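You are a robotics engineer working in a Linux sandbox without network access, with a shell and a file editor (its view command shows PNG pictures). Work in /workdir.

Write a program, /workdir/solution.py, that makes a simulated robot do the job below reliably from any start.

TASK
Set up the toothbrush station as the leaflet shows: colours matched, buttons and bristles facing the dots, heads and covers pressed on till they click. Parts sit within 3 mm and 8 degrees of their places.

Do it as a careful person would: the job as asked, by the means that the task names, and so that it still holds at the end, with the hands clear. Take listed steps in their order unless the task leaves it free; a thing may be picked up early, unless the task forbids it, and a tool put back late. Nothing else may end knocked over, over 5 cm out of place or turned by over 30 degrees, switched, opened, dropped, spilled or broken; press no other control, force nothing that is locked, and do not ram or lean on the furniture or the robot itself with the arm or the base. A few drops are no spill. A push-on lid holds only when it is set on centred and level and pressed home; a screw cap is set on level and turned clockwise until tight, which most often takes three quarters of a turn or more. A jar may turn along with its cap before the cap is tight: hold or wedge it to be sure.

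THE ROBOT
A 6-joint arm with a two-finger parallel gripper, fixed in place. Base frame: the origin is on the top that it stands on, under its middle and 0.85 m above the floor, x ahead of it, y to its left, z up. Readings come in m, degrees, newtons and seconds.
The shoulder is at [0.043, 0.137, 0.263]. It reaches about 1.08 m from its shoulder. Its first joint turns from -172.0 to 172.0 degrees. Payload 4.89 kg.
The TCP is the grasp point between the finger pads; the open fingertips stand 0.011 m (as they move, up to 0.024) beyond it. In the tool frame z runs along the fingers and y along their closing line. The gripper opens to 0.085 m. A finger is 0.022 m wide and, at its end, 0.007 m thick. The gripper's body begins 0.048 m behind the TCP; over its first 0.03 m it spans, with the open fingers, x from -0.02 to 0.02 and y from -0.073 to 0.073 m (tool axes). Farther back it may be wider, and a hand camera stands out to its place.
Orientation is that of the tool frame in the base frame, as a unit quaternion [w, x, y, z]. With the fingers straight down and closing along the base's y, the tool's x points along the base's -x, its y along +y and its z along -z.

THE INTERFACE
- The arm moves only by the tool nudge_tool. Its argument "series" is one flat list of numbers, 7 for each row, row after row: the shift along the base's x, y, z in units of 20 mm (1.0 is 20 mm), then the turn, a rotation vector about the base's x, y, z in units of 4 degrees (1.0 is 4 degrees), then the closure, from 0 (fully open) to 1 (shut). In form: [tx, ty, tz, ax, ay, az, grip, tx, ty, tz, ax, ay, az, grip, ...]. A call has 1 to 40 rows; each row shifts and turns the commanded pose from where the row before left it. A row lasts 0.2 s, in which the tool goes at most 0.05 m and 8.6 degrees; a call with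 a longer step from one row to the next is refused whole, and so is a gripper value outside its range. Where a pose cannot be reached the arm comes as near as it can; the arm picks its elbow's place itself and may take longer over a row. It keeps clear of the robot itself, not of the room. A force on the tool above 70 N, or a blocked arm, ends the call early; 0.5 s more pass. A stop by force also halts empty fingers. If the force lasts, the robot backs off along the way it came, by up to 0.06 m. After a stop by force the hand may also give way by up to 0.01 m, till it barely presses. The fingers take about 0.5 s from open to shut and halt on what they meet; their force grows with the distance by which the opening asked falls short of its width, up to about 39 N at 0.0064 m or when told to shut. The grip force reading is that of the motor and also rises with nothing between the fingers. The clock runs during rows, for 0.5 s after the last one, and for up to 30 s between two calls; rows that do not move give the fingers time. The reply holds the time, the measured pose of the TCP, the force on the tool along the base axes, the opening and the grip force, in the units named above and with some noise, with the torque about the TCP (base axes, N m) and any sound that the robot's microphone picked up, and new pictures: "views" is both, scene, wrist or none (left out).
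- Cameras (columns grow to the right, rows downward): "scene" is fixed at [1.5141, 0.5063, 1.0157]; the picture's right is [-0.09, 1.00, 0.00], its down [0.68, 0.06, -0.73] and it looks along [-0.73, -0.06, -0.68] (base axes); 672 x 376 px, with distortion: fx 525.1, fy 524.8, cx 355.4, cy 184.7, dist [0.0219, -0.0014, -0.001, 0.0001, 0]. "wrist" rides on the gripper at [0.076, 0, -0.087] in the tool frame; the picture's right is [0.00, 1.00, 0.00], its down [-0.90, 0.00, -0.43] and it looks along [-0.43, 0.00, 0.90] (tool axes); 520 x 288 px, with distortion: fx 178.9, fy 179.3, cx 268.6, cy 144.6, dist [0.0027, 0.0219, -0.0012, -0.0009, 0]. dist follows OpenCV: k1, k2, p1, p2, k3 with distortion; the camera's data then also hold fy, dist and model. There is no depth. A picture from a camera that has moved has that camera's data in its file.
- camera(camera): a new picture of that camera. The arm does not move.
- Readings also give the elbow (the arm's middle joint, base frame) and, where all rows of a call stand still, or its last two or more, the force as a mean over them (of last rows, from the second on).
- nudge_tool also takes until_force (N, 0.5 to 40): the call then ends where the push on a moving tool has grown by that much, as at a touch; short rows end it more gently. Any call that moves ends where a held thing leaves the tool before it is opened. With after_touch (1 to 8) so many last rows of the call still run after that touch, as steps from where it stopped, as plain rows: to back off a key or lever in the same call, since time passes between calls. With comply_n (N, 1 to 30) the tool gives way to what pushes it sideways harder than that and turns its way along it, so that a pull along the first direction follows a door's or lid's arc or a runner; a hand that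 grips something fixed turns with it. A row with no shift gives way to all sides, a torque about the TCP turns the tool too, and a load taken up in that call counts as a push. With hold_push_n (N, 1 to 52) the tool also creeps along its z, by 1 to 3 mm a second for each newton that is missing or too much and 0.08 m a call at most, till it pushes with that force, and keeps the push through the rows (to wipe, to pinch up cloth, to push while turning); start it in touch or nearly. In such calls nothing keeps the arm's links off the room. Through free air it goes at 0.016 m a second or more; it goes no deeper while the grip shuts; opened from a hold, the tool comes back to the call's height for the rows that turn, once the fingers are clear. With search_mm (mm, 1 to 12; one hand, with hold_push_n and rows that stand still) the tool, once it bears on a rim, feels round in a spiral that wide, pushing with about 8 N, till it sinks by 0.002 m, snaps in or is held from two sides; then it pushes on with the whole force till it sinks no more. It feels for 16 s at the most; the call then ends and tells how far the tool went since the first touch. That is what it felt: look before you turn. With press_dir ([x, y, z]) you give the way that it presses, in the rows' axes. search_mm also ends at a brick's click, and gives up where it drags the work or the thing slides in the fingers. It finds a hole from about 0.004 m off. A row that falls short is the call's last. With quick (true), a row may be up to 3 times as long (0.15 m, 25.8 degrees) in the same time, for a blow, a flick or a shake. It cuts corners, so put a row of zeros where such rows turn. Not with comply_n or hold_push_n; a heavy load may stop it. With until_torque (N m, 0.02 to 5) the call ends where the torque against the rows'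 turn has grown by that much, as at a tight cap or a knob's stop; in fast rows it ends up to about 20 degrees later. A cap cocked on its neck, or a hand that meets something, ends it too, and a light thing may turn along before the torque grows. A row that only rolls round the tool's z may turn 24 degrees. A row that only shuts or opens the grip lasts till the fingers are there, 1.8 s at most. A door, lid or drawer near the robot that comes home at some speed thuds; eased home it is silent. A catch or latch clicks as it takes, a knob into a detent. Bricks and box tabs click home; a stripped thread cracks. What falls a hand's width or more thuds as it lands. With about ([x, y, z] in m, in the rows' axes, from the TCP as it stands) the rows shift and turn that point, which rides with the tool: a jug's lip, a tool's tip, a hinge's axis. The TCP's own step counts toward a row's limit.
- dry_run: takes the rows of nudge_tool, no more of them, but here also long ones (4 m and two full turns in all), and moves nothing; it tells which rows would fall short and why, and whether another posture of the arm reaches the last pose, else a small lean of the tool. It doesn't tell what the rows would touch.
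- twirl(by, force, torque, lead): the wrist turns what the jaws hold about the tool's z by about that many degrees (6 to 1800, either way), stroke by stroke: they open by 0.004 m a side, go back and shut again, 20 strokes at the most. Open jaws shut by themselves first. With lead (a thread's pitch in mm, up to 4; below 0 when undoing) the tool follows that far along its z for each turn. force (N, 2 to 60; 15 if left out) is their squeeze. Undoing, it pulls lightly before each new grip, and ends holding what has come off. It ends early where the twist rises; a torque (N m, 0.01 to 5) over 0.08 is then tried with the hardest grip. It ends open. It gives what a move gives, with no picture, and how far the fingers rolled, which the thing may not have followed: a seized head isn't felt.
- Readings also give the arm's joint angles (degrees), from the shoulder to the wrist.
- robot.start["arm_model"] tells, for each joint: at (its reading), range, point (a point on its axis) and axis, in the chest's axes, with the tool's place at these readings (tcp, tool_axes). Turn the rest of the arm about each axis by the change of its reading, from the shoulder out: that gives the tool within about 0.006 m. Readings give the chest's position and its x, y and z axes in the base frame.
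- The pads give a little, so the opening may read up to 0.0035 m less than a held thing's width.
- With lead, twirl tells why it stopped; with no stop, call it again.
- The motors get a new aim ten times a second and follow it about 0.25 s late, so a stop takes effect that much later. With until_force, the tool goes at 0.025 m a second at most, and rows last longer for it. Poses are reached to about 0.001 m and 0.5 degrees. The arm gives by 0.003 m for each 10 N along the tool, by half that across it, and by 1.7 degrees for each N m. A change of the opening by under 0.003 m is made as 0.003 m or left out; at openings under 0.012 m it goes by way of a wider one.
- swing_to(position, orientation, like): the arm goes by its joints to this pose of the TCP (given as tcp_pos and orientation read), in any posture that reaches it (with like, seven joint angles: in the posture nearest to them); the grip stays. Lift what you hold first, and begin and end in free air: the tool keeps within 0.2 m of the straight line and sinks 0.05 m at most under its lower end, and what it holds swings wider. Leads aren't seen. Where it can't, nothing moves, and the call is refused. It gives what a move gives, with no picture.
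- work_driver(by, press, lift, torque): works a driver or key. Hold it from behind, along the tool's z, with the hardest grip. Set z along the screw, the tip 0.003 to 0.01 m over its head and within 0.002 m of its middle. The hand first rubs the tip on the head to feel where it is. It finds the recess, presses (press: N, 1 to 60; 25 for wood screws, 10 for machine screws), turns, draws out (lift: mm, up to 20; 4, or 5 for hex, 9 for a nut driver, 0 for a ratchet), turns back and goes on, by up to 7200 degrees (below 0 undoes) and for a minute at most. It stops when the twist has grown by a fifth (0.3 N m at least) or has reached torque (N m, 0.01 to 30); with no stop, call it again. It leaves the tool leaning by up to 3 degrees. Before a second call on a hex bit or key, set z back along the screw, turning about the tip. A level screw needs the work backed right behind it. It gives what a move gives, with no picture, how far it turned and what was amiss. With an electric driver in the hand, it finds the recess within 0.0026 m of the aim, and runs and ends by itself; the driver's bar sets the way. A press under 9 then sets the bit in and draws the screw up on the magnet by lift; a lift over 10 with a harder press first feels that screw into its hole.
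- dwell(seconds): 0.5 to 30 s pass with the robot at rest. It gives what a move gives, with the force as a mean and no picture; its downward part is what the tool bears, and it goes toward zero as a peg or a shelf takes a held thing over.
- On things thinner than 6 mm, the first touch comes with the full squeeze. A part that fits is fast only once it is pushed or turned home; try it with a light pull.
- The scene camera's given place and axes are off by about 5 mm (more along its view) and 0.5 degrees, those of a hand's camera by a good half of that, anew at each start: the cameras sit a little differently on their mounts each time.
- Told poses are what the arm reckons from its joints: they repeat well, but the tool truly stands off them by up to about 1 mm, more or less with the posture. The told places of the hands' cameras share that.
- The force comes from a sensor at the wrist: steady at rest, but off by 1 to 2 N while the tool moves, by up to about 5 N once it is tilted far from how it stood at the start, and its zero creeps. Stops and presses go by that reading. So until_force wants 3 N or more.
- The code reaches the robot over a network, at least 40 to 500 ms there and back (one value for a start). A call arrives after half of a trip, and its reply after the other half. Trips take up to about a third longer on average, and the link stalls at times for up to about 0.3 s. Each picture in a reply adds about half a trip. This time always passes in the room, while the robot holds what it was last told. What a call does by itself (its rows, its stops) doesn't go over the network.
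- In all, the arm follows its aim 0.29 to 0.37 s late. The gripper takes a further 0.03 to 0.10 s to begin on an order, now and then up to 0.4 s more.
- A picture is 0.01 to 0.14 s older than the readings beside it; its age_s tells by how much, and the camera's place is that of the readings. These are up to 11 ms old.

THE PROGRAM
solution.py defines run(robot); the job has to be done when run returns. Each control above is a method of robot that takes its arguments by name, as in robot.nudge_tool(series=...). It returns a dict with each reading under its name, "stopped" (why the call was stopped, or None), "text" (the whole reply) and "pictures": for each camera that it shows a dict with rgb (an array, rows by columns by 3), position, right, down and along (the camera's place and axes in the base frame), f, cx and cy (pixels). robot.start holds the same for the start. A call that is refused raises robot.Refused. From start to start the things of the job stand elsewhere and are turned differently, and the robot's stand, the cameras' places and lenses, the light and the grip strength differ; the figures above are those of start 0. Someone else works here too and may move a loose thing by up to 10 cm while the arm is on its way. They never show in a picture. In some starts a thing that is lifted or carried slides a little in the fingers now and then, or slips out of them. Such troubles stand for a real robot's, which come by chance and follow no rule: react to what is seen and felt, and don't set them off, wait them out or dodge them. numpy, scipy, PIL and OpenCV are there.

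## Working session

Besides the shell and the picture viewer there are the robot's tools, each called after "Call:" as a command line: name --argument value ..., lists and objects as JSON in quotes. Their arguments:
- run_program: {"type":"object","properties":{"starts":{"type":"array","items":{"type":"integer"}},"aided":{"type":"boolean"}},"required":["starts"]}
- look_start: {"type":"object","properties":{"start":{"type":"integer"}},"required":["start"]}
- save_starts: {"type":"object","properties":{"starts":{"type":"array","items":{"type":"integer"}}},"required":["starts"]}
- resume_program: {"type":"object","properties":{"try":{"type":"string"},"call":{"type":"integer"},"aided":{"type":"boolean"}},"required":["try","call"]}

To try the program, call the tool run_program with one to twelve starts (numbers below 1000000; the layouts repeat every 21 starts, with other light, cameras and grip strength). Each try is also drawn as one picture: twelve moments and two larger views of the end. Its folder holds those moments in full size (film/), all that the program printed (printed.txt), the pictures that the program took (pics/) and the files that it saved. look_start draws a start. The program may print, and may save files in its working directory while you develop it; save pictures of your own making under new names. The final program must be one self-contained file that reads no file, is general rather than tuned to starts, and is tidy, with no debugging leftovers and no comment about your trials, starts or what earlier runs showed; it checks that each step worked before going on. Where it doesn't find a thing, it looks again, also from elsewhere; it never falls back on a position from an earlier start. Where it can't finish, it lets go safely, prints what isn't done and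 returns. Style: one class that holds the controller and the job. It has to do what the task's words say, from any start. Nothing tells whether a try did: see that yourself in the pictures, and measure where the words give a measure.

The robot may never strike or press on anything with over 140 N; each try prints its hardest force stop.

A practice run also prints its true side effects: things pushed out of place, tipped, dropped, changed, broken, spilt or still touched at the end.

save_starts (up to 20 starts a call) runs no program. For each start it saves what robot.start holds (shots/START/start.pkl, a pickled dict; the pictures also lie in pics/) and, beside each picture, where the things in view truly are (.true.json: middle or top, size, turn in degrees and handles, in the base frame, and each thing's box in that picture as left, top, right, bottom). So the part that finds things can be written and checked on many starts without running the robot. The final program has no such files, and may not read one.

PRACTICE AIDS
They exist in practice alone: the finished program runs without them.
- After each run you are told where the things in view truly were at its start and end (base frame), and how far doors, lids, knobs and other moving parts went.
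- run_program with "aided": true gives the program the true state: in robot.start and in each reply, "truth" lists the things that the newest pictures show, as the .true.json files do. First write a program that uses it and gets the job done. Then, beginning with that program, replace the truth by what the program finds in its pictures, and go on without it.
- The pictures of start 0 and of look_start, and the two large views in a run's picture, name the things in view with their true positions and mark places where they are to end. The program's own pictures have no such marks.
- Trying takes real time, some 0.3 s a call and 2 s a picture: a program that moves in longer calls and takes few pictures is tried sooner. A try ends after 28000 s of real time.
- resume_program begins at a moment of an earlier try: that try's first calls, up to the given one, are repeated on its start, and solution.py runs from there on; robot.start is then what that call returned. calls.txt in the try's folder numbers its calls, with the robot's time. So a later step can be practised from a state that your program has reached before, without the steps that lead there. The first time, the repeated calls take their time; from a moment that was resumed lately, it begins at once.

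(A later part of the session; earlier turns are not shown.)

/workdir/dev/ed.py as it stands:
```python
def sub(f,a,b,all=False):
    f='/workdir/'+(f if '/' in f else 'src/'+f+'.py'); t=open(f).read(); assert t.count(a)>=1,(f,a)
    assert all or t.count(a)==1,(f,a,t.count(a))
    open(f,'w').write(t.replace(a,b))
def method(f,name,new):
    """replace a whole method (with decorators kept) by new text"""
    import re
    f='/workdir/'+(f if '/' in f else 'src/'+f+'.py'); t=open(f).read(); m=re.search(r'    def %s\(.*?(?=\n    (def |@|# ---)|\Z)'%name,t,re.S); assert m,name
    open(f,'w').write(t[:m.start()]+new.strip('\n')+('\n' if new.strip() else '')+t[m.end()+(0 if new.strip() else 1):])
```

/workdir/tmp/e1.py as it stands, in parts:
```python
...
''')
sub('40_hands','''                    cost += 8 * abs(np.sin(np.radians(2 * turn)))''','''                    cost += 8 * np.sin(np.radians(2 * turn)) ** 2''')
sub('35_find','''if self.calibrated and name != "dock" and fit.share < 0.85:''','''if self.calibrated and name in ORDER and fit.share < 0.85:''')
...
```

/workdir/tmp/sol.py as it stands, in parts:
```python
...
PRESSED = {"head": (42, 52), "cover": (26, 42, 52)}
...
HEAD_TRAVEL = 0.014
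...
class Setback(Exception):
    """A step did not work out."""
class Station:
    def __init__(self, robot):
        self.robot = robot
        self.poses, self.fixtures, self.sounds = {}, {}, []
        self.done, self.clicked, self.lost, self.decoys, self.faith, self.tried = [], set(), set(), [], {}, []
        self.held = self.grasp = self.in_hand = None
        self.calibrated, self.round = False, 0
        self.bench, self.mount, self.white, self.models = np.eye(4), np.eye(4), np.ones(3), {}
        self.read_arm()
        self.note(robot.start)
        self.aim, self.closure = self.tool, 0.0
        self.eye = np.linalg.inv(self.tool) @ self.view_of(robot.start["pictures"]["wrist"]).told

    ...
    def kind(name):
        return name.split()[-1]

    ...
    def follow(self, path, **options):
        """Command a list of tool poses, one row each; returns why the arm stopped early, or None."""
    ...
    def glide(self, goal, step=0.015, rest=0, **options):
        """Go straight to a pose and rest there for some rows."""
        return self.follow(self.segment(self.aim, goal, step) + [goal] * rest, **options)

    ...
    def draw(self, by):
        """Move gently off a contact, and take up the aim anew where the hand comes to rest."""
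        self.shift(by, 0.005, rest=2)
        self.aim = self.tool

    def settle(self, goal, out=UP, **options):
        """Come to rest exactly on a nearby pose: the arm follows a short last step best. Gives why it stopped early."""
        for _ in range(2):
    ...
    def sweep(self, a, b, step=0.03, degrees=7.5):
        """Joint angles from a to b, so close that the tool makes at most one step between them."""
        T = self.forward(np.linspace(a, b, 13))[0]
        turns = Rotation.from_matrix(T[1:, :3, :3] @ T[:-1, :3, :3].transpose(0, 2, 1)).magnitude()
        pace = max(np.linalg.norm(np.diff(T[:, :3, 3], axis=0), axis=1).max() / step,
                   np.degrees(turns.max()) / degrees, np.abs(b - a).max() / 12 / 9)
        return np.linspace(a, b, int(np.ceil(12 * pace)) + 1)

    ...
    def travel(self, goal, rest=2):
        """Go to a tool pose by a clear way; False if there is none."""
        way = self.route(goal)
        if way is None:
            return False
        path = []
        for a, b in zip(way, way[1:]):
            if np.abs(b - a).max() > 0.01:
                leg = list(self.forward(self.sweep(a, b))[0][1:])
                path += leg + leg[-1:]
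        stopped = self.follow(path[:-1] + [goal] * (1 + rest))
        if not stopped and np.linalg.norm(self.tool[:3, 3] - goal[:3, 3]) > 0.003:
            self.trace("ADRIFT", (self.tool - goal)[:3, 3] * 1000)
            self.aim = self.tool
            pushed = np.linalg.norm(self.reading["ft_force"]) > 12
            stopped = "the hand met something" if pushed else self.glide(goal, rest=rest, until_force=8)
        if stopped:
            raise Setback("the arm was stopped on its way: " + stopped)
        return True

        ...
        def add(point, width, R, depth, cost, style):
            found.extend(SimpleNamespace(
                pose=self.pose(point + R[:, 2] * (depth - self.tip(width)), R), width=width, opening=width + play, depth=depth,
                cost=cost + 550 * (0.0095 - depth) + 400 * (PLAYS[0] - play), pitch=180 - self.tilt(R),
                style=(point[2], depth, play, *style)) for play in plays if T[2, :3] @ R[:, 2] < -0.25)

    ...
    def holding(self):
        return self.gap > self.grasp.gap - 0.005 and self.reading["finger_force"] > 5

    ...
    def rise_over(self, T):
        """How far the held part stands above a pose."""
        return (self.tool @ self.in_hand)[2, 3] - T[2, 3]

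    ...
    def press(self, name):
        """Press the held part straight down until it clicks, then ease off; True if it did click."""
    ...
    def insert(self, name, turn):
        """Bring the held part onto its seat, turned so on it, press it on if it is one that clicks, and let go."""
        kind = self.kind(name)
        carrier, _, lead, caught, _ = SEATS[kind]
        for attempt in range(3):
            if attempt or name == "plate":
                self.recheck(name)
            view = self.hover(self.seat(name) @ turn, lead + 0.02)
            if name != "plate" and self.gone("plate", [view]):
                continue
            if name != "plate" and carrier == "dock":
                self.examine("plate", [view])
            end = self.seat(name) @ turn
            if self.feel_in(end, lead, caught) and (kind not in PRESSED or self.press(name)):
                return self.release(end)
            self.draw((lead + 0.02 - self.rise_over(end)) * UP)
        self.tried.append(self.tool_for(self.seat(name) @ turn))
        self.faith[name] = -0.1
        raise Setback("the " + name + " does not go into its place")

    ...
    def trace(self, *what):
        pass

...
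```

```bash
cd /workdir; cat src/50_see.py src/60_job.py; cat dev/foot_dev.py
```

```text
    # ------------------------------------------------------------------ measuring

    def survey(self):
        """Find the leaflet, which tells how the bench runs, and then all the things of the job."""
        scene = self.robot.start["pictures"]["scene"]
        eye, along = np.array(scene["position"]), np.array(scene["along"])
        centre = eye - along * eye[2] / along[2]
        self.bench, self.mount = self.upright(centre, self.bearing(centre)) @ self.pose([0, 0.11, 0]), np.eye(4)
        self.poses.clear()
        self.fixtures.update(leaflet=[], clutter=[self.block(-0.35, -0.3, 0.6, 0.4, 0.3)])
        self.shift(max(0.36 - self.tool[2, 3], 0) * UP)
        views = self.find_leaflet()
        self.fixtures["leaflet"] = [(self.bench @ LEAFLET @ self.pose([0, 0.152, -0.006]), np.array([0.213, 0.156, 0.008]), False)]
        clutter = [self.block(*extent) for extent in CLUTTER]
        self.fixtures["clutter"] = clutter + [self.block(*BENCH, 0.15)]
        self.find_all(views + self.overview())
        self.fixtures["clutter"] = clutter
        self.calibrate()
        return True

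    def block(self, left, front, right, back, top):
        """A solid that stands on the bench."""
        middle = [(left + right) / 2, (front + back) / 2, top / 2]
        return self.bench @ self.pose(middle), np.array([right - left, back - front, top]) / 2, False

    def find_leaflet(self):
        """Take the bench's frame from the leaflet, as seen from two places at least. Gives the pictures."""
        views = []
        for u, lean in ((-0.15, 5), (0.07, 5), (-0.04, -8), (0.18, 12), (-0.26, 12)):
            place = self.apply(self.bench, [u, -0.15 + 0.02 * (self.round % 3), 0.45])
            views += self.visit(self.pose(place, self.hand(self.heading(self.bench) + 90, lean)))
            if len(views) > 1:
                self.balance(views)
                leaflet = self.detect("leaflet", views, (-0.3, -0.2, 0.3, 0.2))
                if leaflet:
                    self.bench = leaflet.pose
                    return views
        raise Setback("the leaflet is not to be seen")

    def visit(self, tool):
        """The picture from a tool pose, in a list that is empty if the hand can't go there."""
        free = self.clearance(self.solve(tool[None]), self.gap, load=self.load()).min() > 0.014
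        return [self.snap()] if free and self.travel(tool, rest=4) else []

    def overview(self, seen=()):
        """Pictures along the whole bench: from the front, or else from other sides than those seen."""
        front = self.unit(UP - 0.5 * self.bench[:3, 1])
        places = sorted((self.apply(self.bench, [u, -0.08, 0]) for u in (-0.27, -0.04, 0.19, 0.38)),
                        key=lambda place: np.linalg.norm(place - self.tool[:3, 3]))
        return [view for place in places
                for view in self.look(place, 1, (-0.06, 0, 0.25), seen=seen, leans=(0, 15, 30),
                                      prefer=lambda rays: -3 * rays @ (UP if seen else front))]

    def around(self, point, reach):
        """The part of the bench round a point."""
        middle = np.clip(self.apply(np.linalg.inv(self.bench), point)[:2], BENCH[:2], BENCH[2:])
        return np.r_[np.maximum(middle - reach, BENCH[:2]), np.minimum(middle + reach, BENCH[2:])]

    def find_all(self, views):
        """Find every thing in the pictures of the bench, looking again for what they don't show."""
        def find(name, *areas):
            for again in (False, True):
                if again:
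                    views.extend(self.overview(seen=views))
                for area in (*areas, BENCH):
                    fit = self.detect(name, views, area)
                    if fit:
                        self.poses[name] = fit.pose
                        return fit.pose
            raise Setback("the " + name + " is not to be seen")

        find("dock")
        plate = find("plate")
        self.fit_camera(views)
        handles = [find(colour + " handle")[:3, 3] for colour in COLOURS]
        rack = np.median(handles, axis=0) - 0.058 * self.bench[:3, 1]
        for name, middle in (("rack", rack), ("tray", self.apply(plate, [0.042, 0.036, 0]))):
            fit = self.detect(name, views, self.around(middle, 0.04))
            if fit:
                self.poses[name] = fit.pose
        for name in ORDER:
            if name not in self.poses:
                find(name, *[self.around(rack, 0.1)] * (self.kind(name) in ("ring", "head")))

    def fit_camera(self, views):
        """Fit the dock, the plate and the seat of the hand's camera together; gives the lesser share found."""
        for reach in (0.009, 0.003):
            fits = self.fit({name: (self.poses[name], np.eye(3), (0.02, 0.02, 0.0001, 0.1, 0.1, 10))
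                             for name in ("dock", "plate")}, views, reach, True)
            self.poses.update({name: fit.pose for name, fit in fits.items()})
            for view in views:
                view.maps.pop("free hand", None)
        return min(fit.share for fit in fits.values())

    def calibrate(self):
        """Find how the hand's camera really sits, from close pictures of the dock and the plate."""
        stations = [("plate", 0.1, 0), ("dock", 0.22, 90)] + [("dock", 0.11, azimuth) for azimuth in (90, 0, -90, 180)]
        for _ in range(3):
            views = []
            for name, height, azimuth in stations:
                for change in (0, 25, -25, 50, -50):
                    rotation = self.hand(self.heading(self.bench) + azimuth + change)
                    view = self.visit(self.pose(self.poses[name][:3, 3] + height * UP, rotation))
                    if view:
                        views += view
                        break
            mount = self.mount
            if self.fit_camera(views) > 0.75:
                self.calibrated = True
                return
            self.mount = mount
            for name in ("dock", "plate"):
                self.locate(name)
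        raise Setback("the hand's camera can't be checked against the dock and the plate")

    def inspect(self, name, count=2, seen=()):
        """Close pictures of a thing, from the sides that tell most about it."""
        T, kind = self.poses[name], self.kind(name)
        spot = (0.02, 0, 0.06) if kind in ("ring", "head", "cover") else (0.01, 0, 0.09)
        if self.held == "plate":
            spot = (0.03, 0.17, 0.13)
        prefer = None
        if 30 < self.tilt(T) < 150:
            prefer = lambda rays: 4 * np.abs(rays @ T[:3, 2])
        elif kind in ("handle", "head", "tube"):
            prefer = lambda rays: 4 * np.maximum(rays @ T[:3, 1], -0.6)
        views = self.look(self.middle(name, T), count, spot, (name,), seen, prefer=prefer)
        if kind in ("head", "tube") and self.tilt(T) < 30:
            top = self.apply(T, [0, 0, BULK[kind][-1][1]])
            views += self.look(top, 1, self.eye[:3, 3] + [-0.008, 0, 0.065], (name,), leans=(0, 15), prefer=lambda rays: -20 * rays[:, 2])
        return views

    def gone(self, name, views):
        """Whether pictures have a good view of a thing's place and do not show it there."""
        fit = self.settle_on(name, self.poses[name], views)
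        return fit.count > 40 * len(views) and fit.share < 0.6 * self.enough(name)

    def examine(self, name, views):
        """Measure a thing near where it is believed to be; False if the pictures don't show it there."""
        if name in self.done and self.kind(name) == "handle":
            fit = self.refine(name, self.poses[name], views, (0.002, 0.002, 0.0001, 0.5, 0.5, 0.3), reach=0.004)
        else:
            fit = (self.settle_on if name in self.done else self.measure)(name, self.poses[name], views)
        if fit.share < self.enough(name):
            return False
        self.update(name, fit.pose)
        return True

    def recheck(self, name):
        """Measure again the thing that a part is set on or through; search for the station if it has moved."""
        carrier = self.carrier(name)
        if carrier == "dock" or not self.examine(carrier, self.inspect(carrier)):
            self.locate("dock" if name == "plate" else "plate")

    def update(self, name, T):
        """Note a thing's new pose. The fitted plate stands for the dock, and what is set on it goes along."""
        if name == "plate" and name in self.done:
            change = T @ np.linalg.inv(self.poses[name])
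            if np.abs(self.apply(change - np.eye(4), self.apply(T, np.array(PINS)))).max() > 0.0015:
                self.poses.update({part: change @ self.poses[part] for part in self.done})
            self.poses["dock"] = T @ self.pose([0, 0, -SEATS["plate"][1]])
        self.poses[name] = T

    def locate(self, name):
        """Measure a thing from close by, and search for it if it is not where it was. Gives the pictures."""
        for searched in range(4):
            if self.lost:
                self.search()
            views = self.inspect(name)
            fit = self.orient(name, self.poses[name], views)
            if fit.share > self.enough(name) and fit.margin < 0.06:
                views += self.inspect(name, seen=views)
                fit = self.orient(name, fit.pose, views)
            if fit.share > self.enough(name):
                self.update(name, fit.pose)
                self.faith[name] = min(fit.margin, 0.1)
                return views
            self.lost.add(name)
            if searched:
                self.decoys.append((name, self.middle(name, self.poses[name])))
        raise Setback("the " + name + " is not to be found")

    def loose(self):
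        """The things that may get moved about; the fitted plate stands for the whole station."""
        station = "plate" if "plate" in self.done else "dock"
        return [station] + [name for name in self.poses if name not in ("dock", self.held, *self.done)]

    def check_neighbours(self, name, views):
        """Search for the things round a part if its pictures don't show them all in their places."""
        self.lost.update(other for other in self.loose() if other not in (name, "rack", "tray")
                         and np.linalg.norm(self.poses[other][:2, 3] - self.poses[name][:2, 3]) < 0.16 and self.gone(other, views))
        if self.lost:
            self.search()

    def search(self):
        """Look over the whole bench, note where everything is now, and find what is lost."""
        self.retreat([self.gap], 0.22)
        seen = []
        for _ in range(3):
            seen += self.overview(seen)
            for name in self.loose():
                if name not in self.lost and not self.examine(name, seen) and self.gone(name, seen):
                    self.lost.add(name)
            for name in filter(self.lost.__contains__, self.loose()):
                fit = self.detect(name, seen, self.around(self.poses[name][:3, 3], 0.14)) or self.detect(name, seen, BENCH)
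                if fit:
                    self.update(name, fit.pose)
                    self.faith.pop(name, None)
                if fit or name in ("rack", "tray"):
                    self.lost.remove(name)
            if not self.lost:
                return
        self.decoys.clear()
        raise Setback("the " + " and the ".join(self.lost) + " can't be found")

    # -------------------------------------------------------------------- the job

    def run(self):
        left = [*ORDER, "last check"]
        try:
            self.persist(self.survey)
            for name in ORDER:
                if self.kind(name) == "handle" and not any(self.kind(part) == "handle" for part in self.done):
                    for cover in COVERS:
                        if self.tilt(self.poses[cover]) > 30:
                            self.persist(self.stand_up, cover)
                self.persist(self.install, name)
                self.done.append(left.pop(0))
            self.persist(self.locate, "plate")
            for cover in COVERS:
                self.persist(self.true_up, self.carrier(cover), cover)
            self.persist(self.true_up, "tube", "tube")
            left.clear()
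        except (Setback, self.robot.Refused) as trouble:
            print("Stopped:", trouble)
        self.withdraw()
        print("Not done: " + ", ".join(left) if left else "The toothbrush station is set up.")

    def persist(self, step, *part):
        """Repeat a step until it finds its work done, clearing up after each setback."""
        setbacks, troubled = 0, False
        for self.round in range(16):
            try:
                if troubled:
                    self.recover()
                if troubled and self.calibrated:
                    self.reshape(0.085)
                    self.search()
                troubled = False
                if step(*part):
                    return
            except (Setback, self.robot.Refused) as trouble:
                self.trace("SETBACK", part, trouble)
                print("Setback:", trouble)
                setbacks, troubled = setbacks + 1, True
                if setbacks > 7:
                    break
        raise Setback("too many tries at the " + (part[0] if part else "survey of the bench"))

    def install(self, name):
        """Look at a part and, unless it is in its place, bring it one move nearer to that."""
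        kind = self.kind(name)
        self.reshape(0.085)
        if SEATS[kind][0] != "dock" and self.off_seat(name)[0] > 0.015:
            self.recheck(name)
        views = self.locate(name)
        distance, turn = self.off_seat(name)
        if kind not in PRESSED and distance < 0.003 and turn < min(4 + self.round / 2, 6.5):
            return True
        self.check_neighbours(name, views)
        options = self.plan_fitting(name, kind in ROUND)
        if not options and kind in ("handle", "tube"):
            options = self.plan_fitting(name, True)
        if options:
            grasp, end = options[0]
            self.take(name, grasp, views)
            self.insert(name, np.linalg.inv(self.seat(name)) @ end)
        else:
            self.restage(name, views)
        return name in self.clicked

    def stand_up(self, name):
        """Look at a part and, unless it stands upright, bring it one move nearer to that."""
        self.reshape(0.085)
        views = self.locate(name)
        if self.tilt(self.poses[name]) < 30:
            return True
        self.check_neighbours(name, views)
        self.restage(name, views)
        return False

    def true_up(self, name, hold):
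        """Look at a part in its well and, unless it faces the dots, turn it so by what there is to hold."""
        self.reshape(0.085)
        fit = self.refine(name, self.poses[name], self.inspect(name), (0.003, 0.003, 0.0001, 0.5, 0.5, 8))
        if fit.share < self.enough(name):
            raise Setback("the " + name + " is no longer where it was")
        self.poses[name] = fit.pose
        turn = self.wrap(self.heading(self.poses["dock"]) - self.heading(fit.pose))
        if abs(turn) < min(4 + self.round / 2, 6):
            return True
        self.twist(hold, turn)
        self.poses[name] = fit.pose @ self.upright([0, 0, 0], turn)
        return False

    def off_seat(self, name):
        """How far a part is from its place: distance and degrees."""
        off = np.linalg.inv(self.seat(name)) @ self.poses[name]
        return np.linalg.norm(off[:3, 3]), max(self.tilt(off), 0 if self.kind(name) in ROUND else abs(self.heading(off)))

    def restage(self, name, views):
        """Stand a part at a free spot, or else lay it there so that it can be stood up next."""
        spots = self.free_spots(name)
        standing = (option for spot in spots for option in self.plan_standing(name, self.poses[name], spot))
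        laying = [(option, spot) for spot in spots for option in self.plan_laying(name, spot)[:12]]
        promising = (option for option, spot in laying if self.plan_standing(name, option[1], spot))
        for grasp, end in chain(standing, promising, (option for option, _ in laying)):
            self.take(name, grasp, views)
            return self.set_down(end)
        raise Setback("the hand can't get at the " + name)

    def recover(self):
        """Set down what is still held, open the hand and draw it back."""
        if self.held and not self.holding():
            self.mislay()
        if self.held:
            self.park()
        else:
            self.set_gap(max(self.gap, self.grasp.opening if self.grasp else 0))
            self.shift(0.04 * UP, until_force=10)

    def mislay(self):
        """Guess where a part fell: back to where it came from, onto its seat, or else somewhere under the hand."""
        name, self.held = self.held, None
        under = (self.tool @ self.in_hand)[:3, 3] * [1, 1, 0]
        unpressed = self.moved(self.seat(name), HEAD_TRAVEL * UP * (self.kind(name) == "head"))
        places = [T for T in (self.grasp.source, unpressed) if np.linalg.norm(T[:2, 3] - under[:2]) < 0.012]
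        self.poses[name] = places[0] if places else self.upright(under)
        if not places:
            self.lost.add(name)

    def withdraw(self):
        """End with the hand empty and clear of everything."""
        try:
            if self.held:
                self.recover()
            self.travel(self.pose(self.apply(self.bench, [-0.1, -0.2, 0.4]), self.hand(self.heading(self.bench) + 90)))
        except (Setback, self.robot.Refused) as trouble:
            print("The hand could not be drawn back:", trouble)


import sys, os, time, pickle, copy, traceback
sys.path.insert(0, '/workdir/dev')
from devtools import *
from truth import truth_poses, short, H


class Dev(Station):
    def __init__(s, robot):
        s.log = open('dev.log', 'w'); s.true = {}; s.kept = []; s.raw = []; s.notes = []
        super().__init__(robot)
        s.learn(robot.start, 'start')

    def say(s, *a):
        print(f"[{s.robot.n} {s.reading['time_s']:.0f}s]", *a, file=s.log, flush=True)

    def learn(s, reply, why=''):
        s.fresh = set()
        for o in reply.get('truth') or []:
            n = short(o['name'])
            if n is None: continue
            c = np.array(o['centre'])
            if n == 'cover':
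                known = [k for k in s.true if k.startswith('cover')]
                free = [k for k in known if k not in s.fresh]
                if why == 'start' or len(known) < 3 and min([np.linalg.norm(s.true[k][0] - c) for k in known] + [1]) > .02: n = f'cover{len(known)}'
                else:
                    n = min(free, key=lambda k: np.linalg.norm(s.true[k][0] - c))
                    if np.linalg.norm(s.true[n][0] - c) > .004 and getattr(s, 'lastcover', None) in free: n = s.lastcover
            if n in s.true and np.linalg.norm(s.true[n][0] - c) > .004 and n != getattr(s, 'touched', None) and not (n.startswith('cover') and 'cover' in str(getattr(s, 'touched', ''))):
                s.say('!!! MOVED', n, (s.true[n][0] * 1000).round(), '->', (c * 1000).round(), o['yaw'], o['tilt']); s.notes.append('moved ' + n)
            s.true[n] = c, o['yaw'], o['tilt']; s.fresh.add(n)

    def err(s, name, T):
        k = s.kind(name)
        if k not in H: return ''
        m = s.apply(T, [0, 0, H[k] / 2])
        keys = [q for q in s.true if q.startswith('cover')] if k == 'cover' else [name] * (name in s.true)
        if not keys: return ''
        key = min(keys, key=lambda q: np.linalg.norm(s.true[q][0] - m)); c, yaw, tilt = s.true[key]
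        if k == 'cover': s.nearcover = key
        y = '' if k in ROUND else f' y{s.wrap(s.heading(T) - yaw):.0f}'
        return f"err{((m - c) * 1000).round(1)}{y} t{s.tilt(T):.0f}/{tilt}" + ('' if key in s.fresh else ' (old)')

    def snap(s):
        r = s.robot.camera(camera='wrist'); s.learn(r); v = s.view_of(r['pictures']['wrist'])
        w = copy.copy(v); w.maps = {}; w.n = s.robot.n; w.truth = r.get('truth'); w.held = s.held; w.in_hand = s.in_hand; s.kept.append(w)
        return v

    def keep(s, tag):
        d = {k: v for k, v in s.__dict__.items() if k not in ('robot', 'models', 'log', 'kept')}
        pickle.dump(d, open(f'ck_{s.robot.n}.pkl', 'wb')); s.say('== ck', tag)
        pickle.dump(s.kept, open(f'views_{s.robot.n}.pkl', 'wb')); s.kept = []

    def survey(s):
        if s.calibrated: return True
        super().survey(); s.say('mount', d6(s, s.mount, np.eye(4)), 'bench', s.bench[:3, 3], s.heading(s.bench))
        for n, T in s.poses.items(): s.say('  found', n, s.err(n, T))
        return True

    def persist(s, step, *part):
        if not part: return super().persist(step)
        if part[0] in s.done and step.__name__ == 'install': s.done.remove(part[0]); return
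        s.keep(step.__name__ + ' ' + part[0]); super().persist(step, *part)

    def detect(s, name, views, area):
        f = super().detect(name, views, area)
        if f is None or s.done or name == 'leaflet': s.say('detect', name, f and (round(f.share, 2), f.count, s.err(name, f.pose)))
        return f

    def fit_camera(s, views):
        r = super().fit_camera(views); s.say('camera', len(views), round(r, 2), d6(s, s.mount, np.eye(4))); return r

    def orient(s, name, T, views):
        f = super().orient(name, T, views)
        if sys._getframe(1).f_code.co_name in ('locate', 'true_up'): s.say('locate', name, len(views), f'share {f.share:.2f} n{f.count} margin {f.margin:.2f}', s.err(name, f.pose))
        return f

    def examine(s, name, views):
        r = super().examine(name, views); f = s.lastfit
        if not r or not getattr(s, 'quiet', 0): s.say('examine', name, len(views), f'share {f.share:.2f} n{f.count}', s.err(name, f.pose))
        return r

    def refine(s, *a, **k):
        s.lastfit = super().refine(*a, **k); return s.lastfit

    def gone(s, name, view):
        r = super().gone(name, view)
        if r or s.lastfit.share < .4 and s.lastfit.count > 40: s.say('gone?', name, r, f'share {s.lastfit.share:.2f} n{s.lastfit.count}')
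        return r

    def off_seat(s, name):
        r = super().off_seat(name)
        if r[0] < .015: s.say('off seat', name, f'{r[0] * 1000:.1f}mm {r[1]:.1f}deg')
        return r

    def take(s, name, grasp, views):
        s.touched = name; s.err(name, s.poses[name])
        if 'cover' in name: s.lastcover = getattr(s, 'nearcover', None)
        s.say('take', name, grasp.style[1] * 1000, round(grasp.style[0], 3), grasp.style[2:]); super().take(name, grasp, views); s.say('  gap', s.gap, s.reading['finger_force'])

    def twist(s, name, deg):
        s.touched = name; s.say('twist', name, round(deg, 1)); s.notes.append('twist'); super().twist(name, deg)

    def search(s):
        s.say('search', s.lost); s.notes.append('search ' + ','.join(s.lost)); s.quiet = True
        try: super().search()
        finally: s.quiet = False

    def trace(s, what, name, *a):
        if what == 'load':
            f = a[0]; s.say('load', name, 'kept', s.err(name, s.tool @ s.in_hand), '| fit', s.err(name, f.pose), f'share {f.share:.2f} n{f.count}')
        elif what == 'SETBACK': s.say('SETBACK', a[0], s.sounds); s.notes.append(str(a[0])[:90])
        elif what == 'push': s.say('push', a[0], s.sounds, f'z{s.tool[2, 3] * 1000:.1f}', s.reading.get('mean force'), s.reading['stopped'] or '')
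        elif what == 'touch': s.say('touch', name, f'{a[0] * 1000:.1f}')
        else: s.say(what, name, *a); s.notes.append(what)

    def verdict(s):
        s.touched = 'cover'; r = s.robot.camera(camera='scene'); s.learn(r)
        if 'dock' not in s.true: return
        s.learn(s.robot.camera(camera='wrist'))
        c, yaw, _ = s.true['dock']; D = s.upright(c * [1, 1, 0], yaw); out = []
        for n in ORDER:
            k = s.kind(n); x, y, _ = WELLS.get(n if k not in ('ring', 'head', 'cover') else s.carrier(n), (0, 0, 0))
            want = s.apply(D, [x, y, SEATS[k][1] + .014 * (SEATS[k][0] != 'dock') + H[k] / 2])
            key = min((q for q in s.true if q.startswith('cover')), key=lambda q: np.linalg.norm(s.true[q][0] - want)) if k == 'cover' else n
            c, yw, tl = s.true[key]; e = np.linalg.norm(c - want) * 1000; a = 0 if k in ROUND else s.wrap(yw - yaw)
            out.append(f"{n[0] + k[:3]} {e:.1f}" + (f"/{a:.0f}" if k not in ROUND else '') + (f" t{tl}" if tl > 1 else '') + ('!!' if e > 2.9 or abs(a) > 7 or tl > 7 else ''))
        s.say('VERDICT', ' | '.join(out)); print(' | '.join(out))


def run(robot):
    s = Dev(Logged(robot))
    if os.path.exists('/workdir/tmp/resume.txt') and robot.start['time_s'] > 0:
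        restore(s, open('/workdir/tmp/resume.txt').read().strip()); s.robot.n = 1000
    try:
        s.run()
    except Exception:
        s.say(traceback.format_exc()); print(traceback.format_exc()[-600:])
    s.keep('end'); s.verdict(); print('notes', s.notes, 'cpu', round(time.process_time()))
```

```bash
cd /workdir; cat src/20_look.py src/35_find.py; cat tmp/t64.py; cat tmp/o0.txt tmp/o1.txt | grep 025
```

```text
    # ------------------------------------------------------------------ pictures

    def snap(self):
        """A picture of the hand's camera, with what the hand was doing."""
        picture = self.robot.camera(camera="wrist")["pictures"]["wrist"]
        return self.view_of(picture)

    def view_of(self, picture):
        told = self.pose(picture["position"], Rotation.from_matrix(
            np.array([picture["right"], picture["down"], picture["along"]]).T).as_matrix())
        return SimpleNamespace(rgb=picture["rgb"], told=told, tool=self.tool, gap=self.gap, load=self.load(), maps={},
                               focal=np.array([picture["f"], picture["fy"]]), dist=picture["dist"],
                               centre=np.array([picture["cx"], picture["cy"]]))

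    def look(self, target, count=2, spot=(0.02, 0, 0.06), skip=(), seen=(), leans=(0, 15, 30, 45, 60), prefer=None):
        """Pictures of a point from clear places on different sides; spot is where it lies in the tool frame."""
        eye = self.eye
        hands = np.array([self.hand(self.heading(self.bench) + azimuth, lean, flip) for azimuth in range(0, 360, 15)
                          for lean in leans for flip in (False, True) if lean or not flip])
        scales = np.repeat([1, 1.25, 1.6, 2.1], len(hands))
        T = np.array([self.pose(target - R @ (eye[:3, 3] + k * (spot - eye[:3, 3])), R)
                      for R, k in zip(np.tile(hands, (4, 1, 1)), scales)])
        q = self.solve(T)
        eyes = (T @ eye)[:, :3, 3]
        sight = self.distance(np.linspace(target, eyes, 16, axis=1)[:, 1:], skip).min(1)
        usable = (self.clearance(q, self.gap, load=self.load()).min(1) > 0.014) & (eyes[:, 2] > target[2] + 0.03)
        rays = self.unit(eyes - target)
        base = 2 * (scales - 1) + (1 + T[:, 2, 2]) + 3 * (sight < 0.004) + (0 if prefer is None else prefer(rays))
        views = []
        while len(views) < count and usable.any():
            cost = base + np.abs(q - self.joints()).max(1) / 150
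            for view in [*seen, *views]:
                apart = np.degrees(np.arccos(np.clip(rays @ self.unit(view.told[:3, 3] - target), -1, 1)))
                cost = cost + np.clip(42 - apart, 0, None) / 12
            best = np.argmin(np.where(usable, cost, np.inf))
            usable[best] = False
            if self.travel(T[best], rest=4):
                views.append(self.snap())
        return views

    # ------------------------------------------------------------------ searching

    def probes(self, name):
        """Groups of points in and round a thing, with the paint that they show (weight over 0) or do not show."""
        kind, colour = self.kind(name), name.split()[0]
        axis = lambda *heights: [(0, 0, z) for z in heights]
        circle = lambda r, *heights, n=8: [(r * np.cos(a), r * np.sin(a), z) for z in heights
                                           for a in np.linspace(0, 2 * np.pi, n, endpoint=False)]
        frame = lambda x, y, z: [(x * i, y * j, z) for i in np.linspace(-1, 1, 7) for j in np.linspace(-1, 1, 5)
                                 if max(abs(i), abs(j)) == 1]
        if kind == "dock":
            return [(frame(0.092, 0.055, 0.034) + frame(0.05, 0.02, 0.034), "dark", 1), (frame(0.125, 0.087, 0.016), "dark", -1)]
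        if kind == "plate":
            return [(frame(0.095, 0.057, 0.006), "wood", 1), (frame(0.11, 0.073, 0.006), "wood", -0.6),
                    ([(x, y, 0.006) for x, y, _ in WELLS.values()], "wood", -0.4)]
        if kind == "leaflet":
            panel = lambda x, y: self.apply(LEAFLET, np.array(frame(x, y, 0)) + [*LEAFLET_PANEL, 0])
            return [(panel(0.05, 0.029), "wood", 1), (panel(0.066, 0.045), "wood", -1)]
        if kind in ("rack", "tray"):
            x, y = BULK[kind][0][2:]
            return [(frame(x - 0.008, y - 0.008, 0.008), "shade", -3), (frame(x + 0.012, y + 0.012, 0.008), "shade", 3)]
        if kind == "cup":
            return [(circle(0.027, 0.0858, n=16), "shade", 6), (circle(0.0215, 0.0858, n=16), "shade", -4.5),
                    (circle(0.0325, 0.0858, n=16), "shade", -1.5)]
        if kind == "tube":
            return [(circle(0.007, 0.022), "red", 1), (circle(0.024, 0.022), "red", -0.6), ([(0, -0.011, 0.065)], "red", 0.2),
                    (axis(0.1, 0.115), "pale", 0.2)]
        if kind == "handle":
            return [(axis(0.035, 0.045, 0.095, 0.105) + circle(0.009, 0.07, 0.1), colour, 1), (circle(0.025, 0.07, 0.1), colour, -0.8)]
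        if kind == "ring":
            return [(circle(0.008, 0.008), colour, 1), (axis(0.008), colour, -0.3), (circle(0.016, 0.008), colour, -0.8)]
        if kind == "head":
            return [(axis(0.01), colour, 0.5), ([(0, -0.0045, 0.058)], colour, 0.7), (axis(0.035), "pale", 0.2),
                    (circle(0.014, 0.058), colour, -0.7), (circle(0.014, 0.01), colour, -0.5)]
        return [(circle(0.007, 0.008, 0.0235, 0.039, n=4), "cover", 1), (circle(0.021, 0.012, 0.035), "cover", -0.5),
                (axis(-0.01, 0.057), "cover", -0.2)]

    def attitudes(self, name, rests):
        """The ways in which a thing may stand or lie on surfaces of these heights, in the bench's axes."""
        kind = self.kind(name)
        if kind in ("rack", "tray", "leaflet"):
            return [self.upright([0, 0, 0], turn) for turn in range(-24, 25, 4)]
        if kind in ("dock", "plate"):
            heights = [0] if kind == "dock" else PLATE_RESTS
            return [self.upright([0, 0, z], turn) for z in heights for turn in range(0, 360, 6)]
        turns = range(0, 360, 45) if kind in ("head", "tube") else [0]
        standing = [self.upright([0, 0, z], turn) for z in rests for turn in turns]
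        lying = [self.lying(name, [0, 0, z], self.spin(UP, turn) @ self.spin([0, 1, 0], 90))
                 for z in rests for turn in range(0, 360, 15)]
        return standing + lying

    def lying(self, name, spot, rotation):
        """The pose of a part that lies with its middle over a spot."""
        return self.pose(spot + BULK[self.kind(name)][0][2] * UP, rotation) @ self.pose(-self.middle(name, np.eye(4)))

    def scan(self, name, views, area, rests):
        """The likeliest poses of a thing within an area of the bench (left, front, right, back), by its paints."""
        step = 0.005 if self.kind(name) in ("dock", "plate", "leaflet", "rack", "tray") else 0.0025
        attitudes, probes = self.attitudes(name, rests), self.probes(name)
        cells = [[np.round(self.apply(T, points) / [step, step, 0.004]).astype(int) for points, _, _ in probes] for T in attitudes]
        pad = max(np.abs(group[:, :2]).max() for groups in cells for group in groups)
        u, v = np.meshgrid(*(low + step * np.arange(-pad, int((high - low) / step) + pad)
                             for low, high in zip(area[:2], area[2:])))
        sights, slices = {}, {}

        def level(paint, k):
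            if k not in sights:
                points = self.apply(self.bench, np.dstack([u, v, np.full(u.shape, 0.004 * k)])).astype(np.float32)
                pixels = [self.project(view, points) for view in views]
                sights[k] = [(p, self.sample(self.layer(view, "free hand") * self.layer(view, "free load"), p)
                              / ((points - view.told[:3, 3]) ** 2).sum(2)) for view, p in zip(views, pixels)]
            if (paint, k) not in slices:
                total = sum(w * self.sample(self.layer(view, "match " + paint), p) for view, (p, w) in zip(views, sights[k]))
                weight = sum(w for _, w in sights[k])
                slices[paint, k] = np.float32(np.where(weight > 0.1, total / (weight + 1e-6), 0.7 * (paint == "shade")))
            return slices[paint, k]

        rows, columns = u.shape[0] - 2 * pad, u.shape[1] - 2 * pad
        scores = np.zeros((len(attitudes), rows, columns), np.float32)
        for score, groups in zip(scores, cells):
            for group, (_, paint, weight) in zip(groups, probes):
                for i, j, k in group:
                    score += weight / len(group) * level(paint, k)[pad + j:pad + j + rows, pad + i:pad + i + columns]
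        found = []
        standing = np.array([self.tilt(T) < 30 for T in attitudes])
        for group in (np.flatnonzero(standing), np.flatnonzero(~standing)):
            best = scores[group].max(0, initial=0)
            peaks = np.argwhere((best == ndimage.maximum_filter(best, 7)) & (best > 0.12))
            places = []
            for j, i in sorted(peaks, key=lambda peak: -best[tuple(peak)])[:20]:
                T = self.moved(attitudes[group[scores[group, j, i].argmax()]], [area[0] + i * step, area[1] + j * step, 0])
                places.append((best[j, i], self.bench @ T))
            found += [(score, T) for score, T in places if self.vacant(name, T)][:4]
        return [(score, T) for score, T in found if score > 0.4 * max(pair[0] for pair in found)]

    def vacant(self, name, T):
        """Whether a part could be at a pose without floating or being inside something else."""
        if any(decoy == name and np.linalg.norm(self.middle(name, T) - place) < 0.02 for decoy, place in self.decoys):
            return False
        if self.kind(name) not in GRIPS:
            return True
        room = self.distance(self.middle(name, T), (name, "rack", "tray", "clutter"))
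        return room > 0.5 * min(BULK[self.kind(name)][0][1:3]) - 0.001 and self.above_floor(name, T) < 0.025

    def above_floor(self, name, T):
        """How far a standing or lying part is above what is under its middle."""
        middle = self.middle(name, T)
        half = BULK[self.kind(name)][0][2] if 30 < self.tilt(T) < 150 else self.middle(name, np.eye(4))[2]
        return middle[2] - half - self.floor(middle)

    def settle_on(self, name, T, views, slack=1.0, askew=False):
        """Fit a thing's outline near a pose in which it stands, lies or leans; slack is how doubtful that pose is."""
        if askew:
            fit = self.refine(name, T, views, (0.006, 0.006, 0.006, 7, 7, 10), reach=0.008 * slack)
        elif self.kind(name) not in GRIPS:
            fit = self.refine(name, T, views, (0.01, 0.01, 0.0001, 0.05, 0.05, 5), self.bench[:3, :3], 0.005 * slack)
        else:
            rise = self.above_floor(name, T)
            grounded = abs(rise) < 0.007 and "tray" in self.poses
            sway = 3 if self.kind(name) == "head" and not grounded else 0.5
            leeway = (0.005, 0.005, 0.0001 if grounded else 0.002, sway, sway, 12)
            fit = self.refine(name, self.moved(T, -rise * UP * grounded), views,
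                              (0.005, 0.005, 0.0015, 12, 2, 10) if 30 < self.tilt(T) < 150 else leeway,
                              self.spin(UP, self.bearing(T[:3, 2])), 0.004 * slack)
        if self.kind(name) == "cover":
            fit.share *= min(1, self.tint(name, fit.pose, views) / 0.35)
        return fit

    def measure(self, name, T, views):
        """Fit a thing as it stands or lies, or as leaning if the pictures clearly say so."""
        fit = self.settle_on(name, T, views)
        if self.calibrated and name in ORDER and fit.share < 0.85:
            leaning = self.settle_on(name, fit.pose, views, askew=True)
            if leaning.share > max(fit.share + 0.1, self.enough(name) + 0.05) and self.differs(fit.pose, leaning.pose, 0.004, 6):
                return leaning
        return fit

    def differs(self, a, b, distance, degrees):
        turn = Rotation.from_matrix(a[:3, :3].T @ b[:3, :3]).magnitude()
        return np.linalg.norm(a[:3, 3] - b[:3, 3]) > distance or np.degrees(turn) > degrees

    def tint(self, name, T, views):
        """How strongly the pictures show a cover's tint where a pose puts it."""
        points = self.apply(T, self.probes(name)[0][0])
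        tint, free = (np.array([self.sample(self.layer(view, key), self.project(view, points)) for view in views])
                      for key in ("match cover", "free hand"))
        return (tint * free).sum() / (free.sum() + 1e-6)

    def dome_odds(self, T, views):
        """Odds that a cover's dome is at the end that its pose says: its wall ends in a seam 7 mm short of there."""
        steps = 0
        for view in views:
            eye = self.apply(np.linalg.inv(T), view.told[:3, 3])
            z, angle = np.meshgrid(np.arange(-6, 101) / 2000, np.arctan2(eye[1], eye[0]) + np.linspace(-1, 1, 25))
            wall = self.apply(T, np.dstack([0.0128 * np.cos(angle), 0.0128 * np.sin(angle), z]))
            pixels = self.project(view, wall)
            seen = self.sample(self.layer(view, "free hand"), pixels).min(1) > 0.99
            if seen.sum() > 8:
                steps = steps + np.median(np.gradient(self.sample(np.float32(view.rgb), pixels[seen]), axis=1), axis=0)
        steps = np.linalg.norm(steps + np.zeros((107, 3)), axis=1) + 0.1
        said, other = (np.minimum(edge[:13], edge[80:93]).max() for edge in (steps, steps[::-1]))
        return said / other

    def orient(self, name, T, views):
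        """The best fit among the turns and ends-over of a thing that look much alike, with its margin over the rest."""
        kind = self.kind(name)
        turns = {"dock": 2, "plate": 2, "handle": 10, "head": 6, "tube": 8}.get(kind, 1)
        poses = [T @ self.upright([0, 0, 0], 360 * k / turns) for k in range(turns)]
        if kind in ("cover", "cup") or kind in ("handle", "head", "tube") and self.tilt(T) > 30:
            over = self.pose(2 * self.middle(name, np.eye(4)), self.spin([1, 0, 0], 180))
            poses += [pose @ over for pose in poses]
        if kind == "plate" and name not in self.done:
            poses += [self.upright([*pose[:2, 3], z], self.heading(pose)) for pose in poses for z in PLATE_RESTS]
        fits = [self.settle_on(name, pose, views) for pose in poses]
        most = max(fit.count for fit in fits) + 1
        believed, faith = self.poses.get(name, T), self.faith.get(name, 0)
        for fit in fits:
            fit.merit = (fit.share - 0.35) * fit.count / most
            if kind == "cover":
                fit.merit += np.log(self.dome_odds(fit.pose, views)) / 16 + faith * (fit.pose[:3, 2] @ believed[:3, 2] > 0)
            elif not self.differs(fit.pose, believed, 0.01, 15):
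                fit.merit += np.clip(faith, 0, 0.04)
        best = max(fits, key=lambda fit: fit.merit)
        others = [fit.merit for fit in fits if np.trace(fit.pose[:3, :3].T @ best.pose[:3, :3]) < 2.7]
        fit = self.measure(name, best.pose, views)
        fit.margin = best.merit - max(others, default=-1)
        return fit

    def enough(self, name):
        """The least share of a thing's outline that has to be found to believe in it."""
        if name == "leaflet":
            return 0.7
        return 0.6 if name in ("dock", "plate") and self.calibrated else 0.45

    def detect(self, name, views, area):
        """Find a thing in pictures; None if nothing in the area looks enough like it."""
        sure = lambda fit: fit.share * min(1, fit.count / 80)
        worth = lambda pair: min(pair[0], 0.8) + sure(pair[1]) + 0.1 * (self.tilt(pair[1].pose) < 30)
        rests = (0.004, 0.04) if self.done else (0.004,)
        fits = [(score, self.settle_on(name, T, views, 1.8)) for score, T in self.scan(name, views, area, rests)]
        fits = [(score, self.orient(name, fit.pose, views)) for score, fit in sorted(fits, key=worth)[-3:]]
        fits = [(score, fit) for score, fit in fits if sure(fit) > self.enough(name) and self.vacant(name, fit.pose)]
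        return max(fits, key=worth)[1] if fits else None
import sys; sys.path.insert(0,'/workdir/dev')
from off import *
ds=sorted(glob.glob('runs/02[145]_*')); k=int(sys.argv[1]); ds=ds[k::2] if len(sys.argv)<3 else [d for d in ds if d.split('start')[-1] in sys.argv[2:]]
for d in ds:
    s,V=run_state(d); n0=int(sorted(glob.glob(f'{d}/ck_*'),key=lambda f:int(f.split('_')[-1][:-4]))[0].split('_')[-1][:-4])
    vs=[v for v in V if v.n<=min(n0,14) and v.tool[2,3]>.2][:6]; G={}; C=[]
    for v in vs:
        P=truth_poses(s,v.truth); G.update({k:T for k,T in P.items() if 'cover' not in k})
        C+=[np.array(o['centre']) for o in v.truth if 'cover' in o['name']]
    s.poses={}; s.calibrated=False; s.mount=np.eye(4); s.faith={}; s.fixtures['clutter']=[s.block(*e) for e in sol.CLUTTER]+[s.block(*sol.BENCH,.15)]
    again=[]; s.overview=lambda seen=():again.append(1) or []
    t=time.process_time(); out=[]
    try: s.find_all(vs)
    except sol.Setback as e: out.append(str(e))
    for n,T in s.poses.items():
        if n in('rack','tray'): continue
        e=min(np.linalg.norm(s.middle(n,T)-c) for c in C) if 'cover' in n else np.linalg.norm(s.middle(n,T)-s.middle(n,G[n]))
        if e>.007 and n!='dock': out.append(f'{n} {e*1000:.0f}mm')
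    print(d[-12:],len(vs),f'{time.process_time()-t:.0f}s','rack' in s.poses,'tray' in s.poses,out,flush=True)
```

```bash
cd /workdir; for d in runs/02[1-5]_*; do grep -h -E "touch|push" $d/dev.log | grep -B1 -A2 -E "push (42|26)" | tr '\n' ' ' | sed 's/\[[0-9]* [0-9]*s\]//g; s/--/\n/g' ; echo; done 2>/dev/null | head -c 1500; echo; echo; grep -h "push" runs/02[1-5]_*/dev.log | grep -c . ; grep -h "push" runs/02[1-5]_*/dev.log | grep -E "push (42|52|26) \[\]" | head -60 | cut -c1-110
```

```text
 touch blue head 12.9  push 42 ['heard: snap'] z158.5 [-1.59, 0.43, 25.16]   push 2 ['heard: snap'] z158.7 [0.15, 0.0, 6.95]   touch pink head 13.1  push 42 ['heard: snap'] z159.5 [-2.46, 0.87, 26.32]   push 2 ['heard: snap'] z159.6 [0.08, 0.23, 6.81]   touch green head 17.2  touch green head 13.6  push 42 ['heard: snap'] z158.9 [-2.38, -0.44, 26.47]   push 2 ['heard: snap'] z159.0 [0.59, -0.83, 6.91]   touch first cover 1.0  push 26 ['heard: snap'] z204.7 [-1.28, -0.17, 21.94]   push 2 ['heard: snap'] z204.7 [0.26, -0.57, 4.64]   touch second cover 0.8  push 26 ['heard: snap'] z204.3 [-1.19, -0.33, 22.4]   push 2 ['heard: snap'] z204.3 [0.08, -1.12, 4.76]   touch third cover 1.5  push 26 ['heard: snap'] z204.5 [-1.35, -0.36, 21.86]   push 2 ['heard: snap'] z204.6 [-0.2, -0.64, 4.64]  
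 touch blue head 12.7  push 42 ['heard: snap'] z159.9 [-0.16, 1.51, 25.7]   push 2 ['heard: snap'] z159.9 [0.84, -0.79, 7.3]   touch pink head 14.0  push 42 ['heard: snap'] z159.7 [0.12, 1.02, 26.49]   push 2 ['heard: snap'] z159.9 [0.79, -1.24, 7.19]   touch green head 14.1  push 42 ['heard: snap'] z159.9 [0.36, 1.77, 26.56]   push 2 ['heard: snap'] z160.0 [1.1, -0.51, 7.16]   touch first cover 1.5  push 26 ['heard: snap'] z204.9 [0.32, 0.75, 21.92]   push 2 ['heard: snap'] z205.0 [0.97, -0.86, 4.61]   touch second cover 1.3  push 26 ['heard: snap'] z204.9 [0.69, 0.63, 21.92]   push 2 ['heard: snap'] z205.0 [1.05, -0.91, 4.73]   touch third cover 1.7  push 26 ['heard: snap'] z204.8 [0.52, 0.9,

397
[510 1306s] push 26 [] z203.4 [-0.99, 0.26, 22.46] 
[421 1041s] push 42 [] z157.9 [-1.03, 1.62, 25.16] 
[422 1044s] push 52 [] z157.9 [-3.29, 3.08, 50.25] 
[534 1308s] push 26 [] z205.8 [-0.73, 0.28, 22.51] 
```

```bash
cd /workdir; grep -n -A40 "ck install pink head" runs/025_start81/dev.log | cut -c1-170; cat tmp/o0.txt tmp/o1.txt | grep 025
```

```text
162:[393 970s] == ck install pink head
163-[399 984s] examine pink handle 2 share 0.73 n228 err[ 0.8 -0.4 -0.3] y-1 t0/0
164-[405 998s] locate pink head 3 share 0.84 n325 margin 0.33 err[ 0.2 -0.3 -0. ] y1 t0/0
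165-[405 998s] take pink head 9.5 0.015 (0.014, 0, False)
166-[408 1008s] examine pink head 4 share 0.81 n454 err[ 0.3 -0.3  0. ] y1 t0/0
167-[415 1023s] load pink head kept err[-0.1 -0.1 -0.2] y1 t0/0 | fit err[ 0.  -0.4 -0.2] y1 t0/0 share 0.76 n116
168-[415 1023s]   gap 0.0133 46.8
169-[417 1031s] load pink head kept err[1.3 0.1 0.6] y0 t1/1 | fit err[ 0.9 -0.6  0.7] y-0 t1/1 share 0.72 n116
170-[420 1038s] touch pink head 14.1
171-[421 1041s] push 42 [] z157.9 [-1.03, 1.62, 25.16] 
172-[422 1044s] push 52 [] z157.9 [-3.29, 3.08, 50.25] 
173-[423 1047s] push 2 [] z158.2 [0.16, 0.91, 8.97] 
174-[426 1057s] !!! MOVED pink handle [673. -11.  84.] -> [679. -28. 129.] -97.0 76
175-[426 1057s] !!! MOVED pink ring [673. -11. 130.] -> [651.   7. 140.] 63.0 76
176-[426 1057s] !!! MOVED cup [736. -51.  57.] -> [741. -52.  60.] -2.0 11
177-[428 1062s] !!! MOVED pink handle [679. -28. 129.] -> [673. -11. 144.] -102.0 35
178-[428 1062s] !!! MOVED pink ring [651.   7. 140.] -> [673.  16. 182.] 71.0 35
179-[428 1062s] examine pink handle 2 share 0.04 n181 err[ -0.3  -1.3 -60.3] y-57 t0/35
180-[429 1067s] ADRIFT [ 2.7 -0.9 17.9]
181-[429 1067s] SETBACK the arm was stopped on its way: the hand met something []
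182-[430 1068s] SETBACK the arm was stopped on its way: stopped in row 4: the force on the tool passed its limit at 76 N (the readings are from after the stop); the comma
183-[431 1070s] SETBACK the arm was stopped on its way: stopped in row 6: the force on the tool passed its limit at 147 N (the readings are from after the stop); the comm
184-[434 1076s] search {'pink head'}
185-[437 1082s] !!! MOVED pink handle [673. -11. 144.] -> [ 710. -129.   12.] 124.0 91
186-[437 1082s] !!! MOVED pink ring [673.  16. 182.] -> [ 671. -155.   10.] -56.0 91
187-[437 1082s] !!! MOVED cup [740. -52.  60.] -> [737. -46.  60.] -1.0 10
188-[443 1098s] detect pink head None
189-[443 1098s] detect pink head (np.float64(0.86), 274, 'err[-0.3 -0.7 -0.1] y-2 t86/87')
190-[447 1118s] examine pink handle 2 share 0.02 n232 err[-38.6 116.   71.7] y77 t0/91
191-[451 1128s] locate plate 2 share 0.68 n288 margin 0.25 err[-0.5 -0.6  0.1] y-0 t0/0
192-[455 1138s] locate pink head 2 share 0.84 n255 margin 0.10 err[-0.3 -0.7 -0.4] y-1 t86/87
193-[455 1138s] take pink head 1.0 0.015 (0.014, 36, True)
194-[458 1162s] examine pink head 3 share 0.83 n342 err[-0.3 -0.7 -0.1] y-1 t86/87
195-[465 1176s] !!! MOVED pink handle [ 710. -129.   12.] -> [ 707. -132.   41.] 116.0 70
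196-[465 1176s] !!! MOVED pink ring [ 671. -155.   10.] -> [ 671. -156.   56.] -65.0 70
197-[465 1176s] load pink head kept err[-0.1 -0.8 -2.9] y6 t86/76 | fit err[-0.2 -0.9 -3.2] y6 t86/76 share 0.26 n43
198-[465 1176s]   gap 0.0136 46.9
199-[467 1183s] !!! MOVED pink handle [ 707. -132.   41.] -> [862.  12.  32.] 59.0 73
200-[467 1183s] !!! MOVED pink ring [ 671. -156.   56.] -> [824.  34.  45.] -122.0 73
201-[467 1183s] !!! MOVED cover2 [910. -21.  30.] -> [963.  49.  30.] 10.0 0
202-[467 1183s] !!! MOVED cover1 [921.  40.  30.] -> [1012.   57.   30.] 10.0 0
025_start100 6 50s True True []
```

```bash
cd /workdir; grep -h "passed its limit" -r runs/025_start81/calls.log | cut -c1-600 | head -3; cat > tmp/e90.py <<'EOF'
import sys; sys.path.insert(0,'/workdir/dev')
from ed import *
method('40_hands','press','''    def press(self, name, T):
        """Press the held part straight down onto a seat, harder until it clicks, then ease off; True if it is home."""
        for force in PRESSED[self.kind(name)]:
            self.follow([self.aim] * 10, hold_push_n=force, press_dir=[0, 0, -1])
            self.trace("push", name, force)
            clicked = any("snap" in sound or "click" in sound for sound in self.sounds)
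            if clicked:
                break
        self.follow([self.aim] * 10, hold_push_n=2, press_dir=[0, 0, -1])
        self.trace("push", name, 2)
        if clicked or self.holding() and self.rise_over(T) < HEAD_TRAVEL / 2:
            self.clicked.add(name)
        return name in self.clicked
''')
sub('40_hands','or self.press(name)):','or self.press(name, end)):')
sub('10_arm','''        """Joint angles from a to b, so close that the tool makes at most one step between them."""''',
 '''        """Joint angles from a to b, so close that the tool makes at most a step, or half a step down, between them."""''')
sub('10_arm','''        pace = max(np.linalg.norm(np.diff(T[:, :3, 3], axis=0), axis=1).max() / step,
                   np.degrees(turns.max()) / degrees, np.abs(b - a).max() / 12 / 9)''',
'''        shifts = np.diff(T[:, :3, 3], axis=0)
        pace = max(np.linalg.norm(shifts, axis=1).max() / step, -2.2 * shifts[:, 2].min() / step,
                   np.degrees(turns.max()) / degrees, np.abs(b - a).max() / 12 / 9)''')
sub('10_arm','''        stopped = self.follow(path[:-1] + [goal] * (1 + rest))
''','''        stopped = self.follow(path[:-1] + [goal] * (1 + rest), **({"until_force": 12} if self.wary else {}))
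''')
sub('10_arm','''            self.aim = self.tool
            pushed = np.linalg.norm(self.reading["ft_force"]) > 12
            stopped = "the hand met something" if pushed else self.glide(goal, rest=rest, until_force=8)
''','''            if np.linalg.norm(self.reading["ft_force"]) > 12:
                raise Setback("the hand met something on its way")
            self.aim = self.tool
            stopped = self.glide(goal, rest=rest, until_force=8)
''')
sub('10_arm','''        """Go to a tool pose by a clear way; False if there is none."""''','''        """Go to a tool pose by a clear way, feeling for obstacles after a setback; False if there is no such way."""''')
sub('00_head','self.calibrated, self.round = False, 0','self.calibrated, self.wary, self.round = False, False, 0')
EOF
python tmp/e90.py; cat dev/ed.py; cat tmp/o0.txt tmp/o1.txt | grep 025
```

```text
430 1068.4 14  [0.7452, -0.0768, 0.1844] F [-1.5, -1.5, 3.2]  g 0.0133 46.6 stopped in row 4: the force on the tool passed its limit at 76 N (the  ['stops so far: 1, the hardest at 76 N']
431 1070.4 13  [0.8278, -0.0834, 0.1415] F [-0.4, -0.1, -0.8]  g 0.0 37.9 stopped in row 6: the force on the tool passed its limit at 147 N (the ['stops so far: 2, the hardest at 147 N']
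def sub(f,a,b,all=False):
    f='/workdir/'+(f if '/' in f else 'src/'+f+'.py'); t=open(f).read(); assert t.count(a)>=1,(f,a)
    assert all or t.count(a)==1,(f,a,t.count(a))
    open(f,'w').write(t.replace(a,b))
def method(f,name,new):
    """replace a whole method (with decorators kept) by new text"""
    import re
    f='/workdir/'+(f if '/' in f else 'src/'+f+'.py'); t=open(f).read(); m=re.search(r'    def %s\(.*?(?=\n    (def |@|# ---)|\Z)'%name,t,re.S); assert m,name
    open(f,'w').write(t[:m.start()]+new.strip('\n')+('\n' if new.strip() else '')+t[m.end()+(0 if new.strip() else 1):])
025_start100 6 50s True True []
025_start103 6 52s True True ['tube 53mm']
025_start101 6 54s True True []
```

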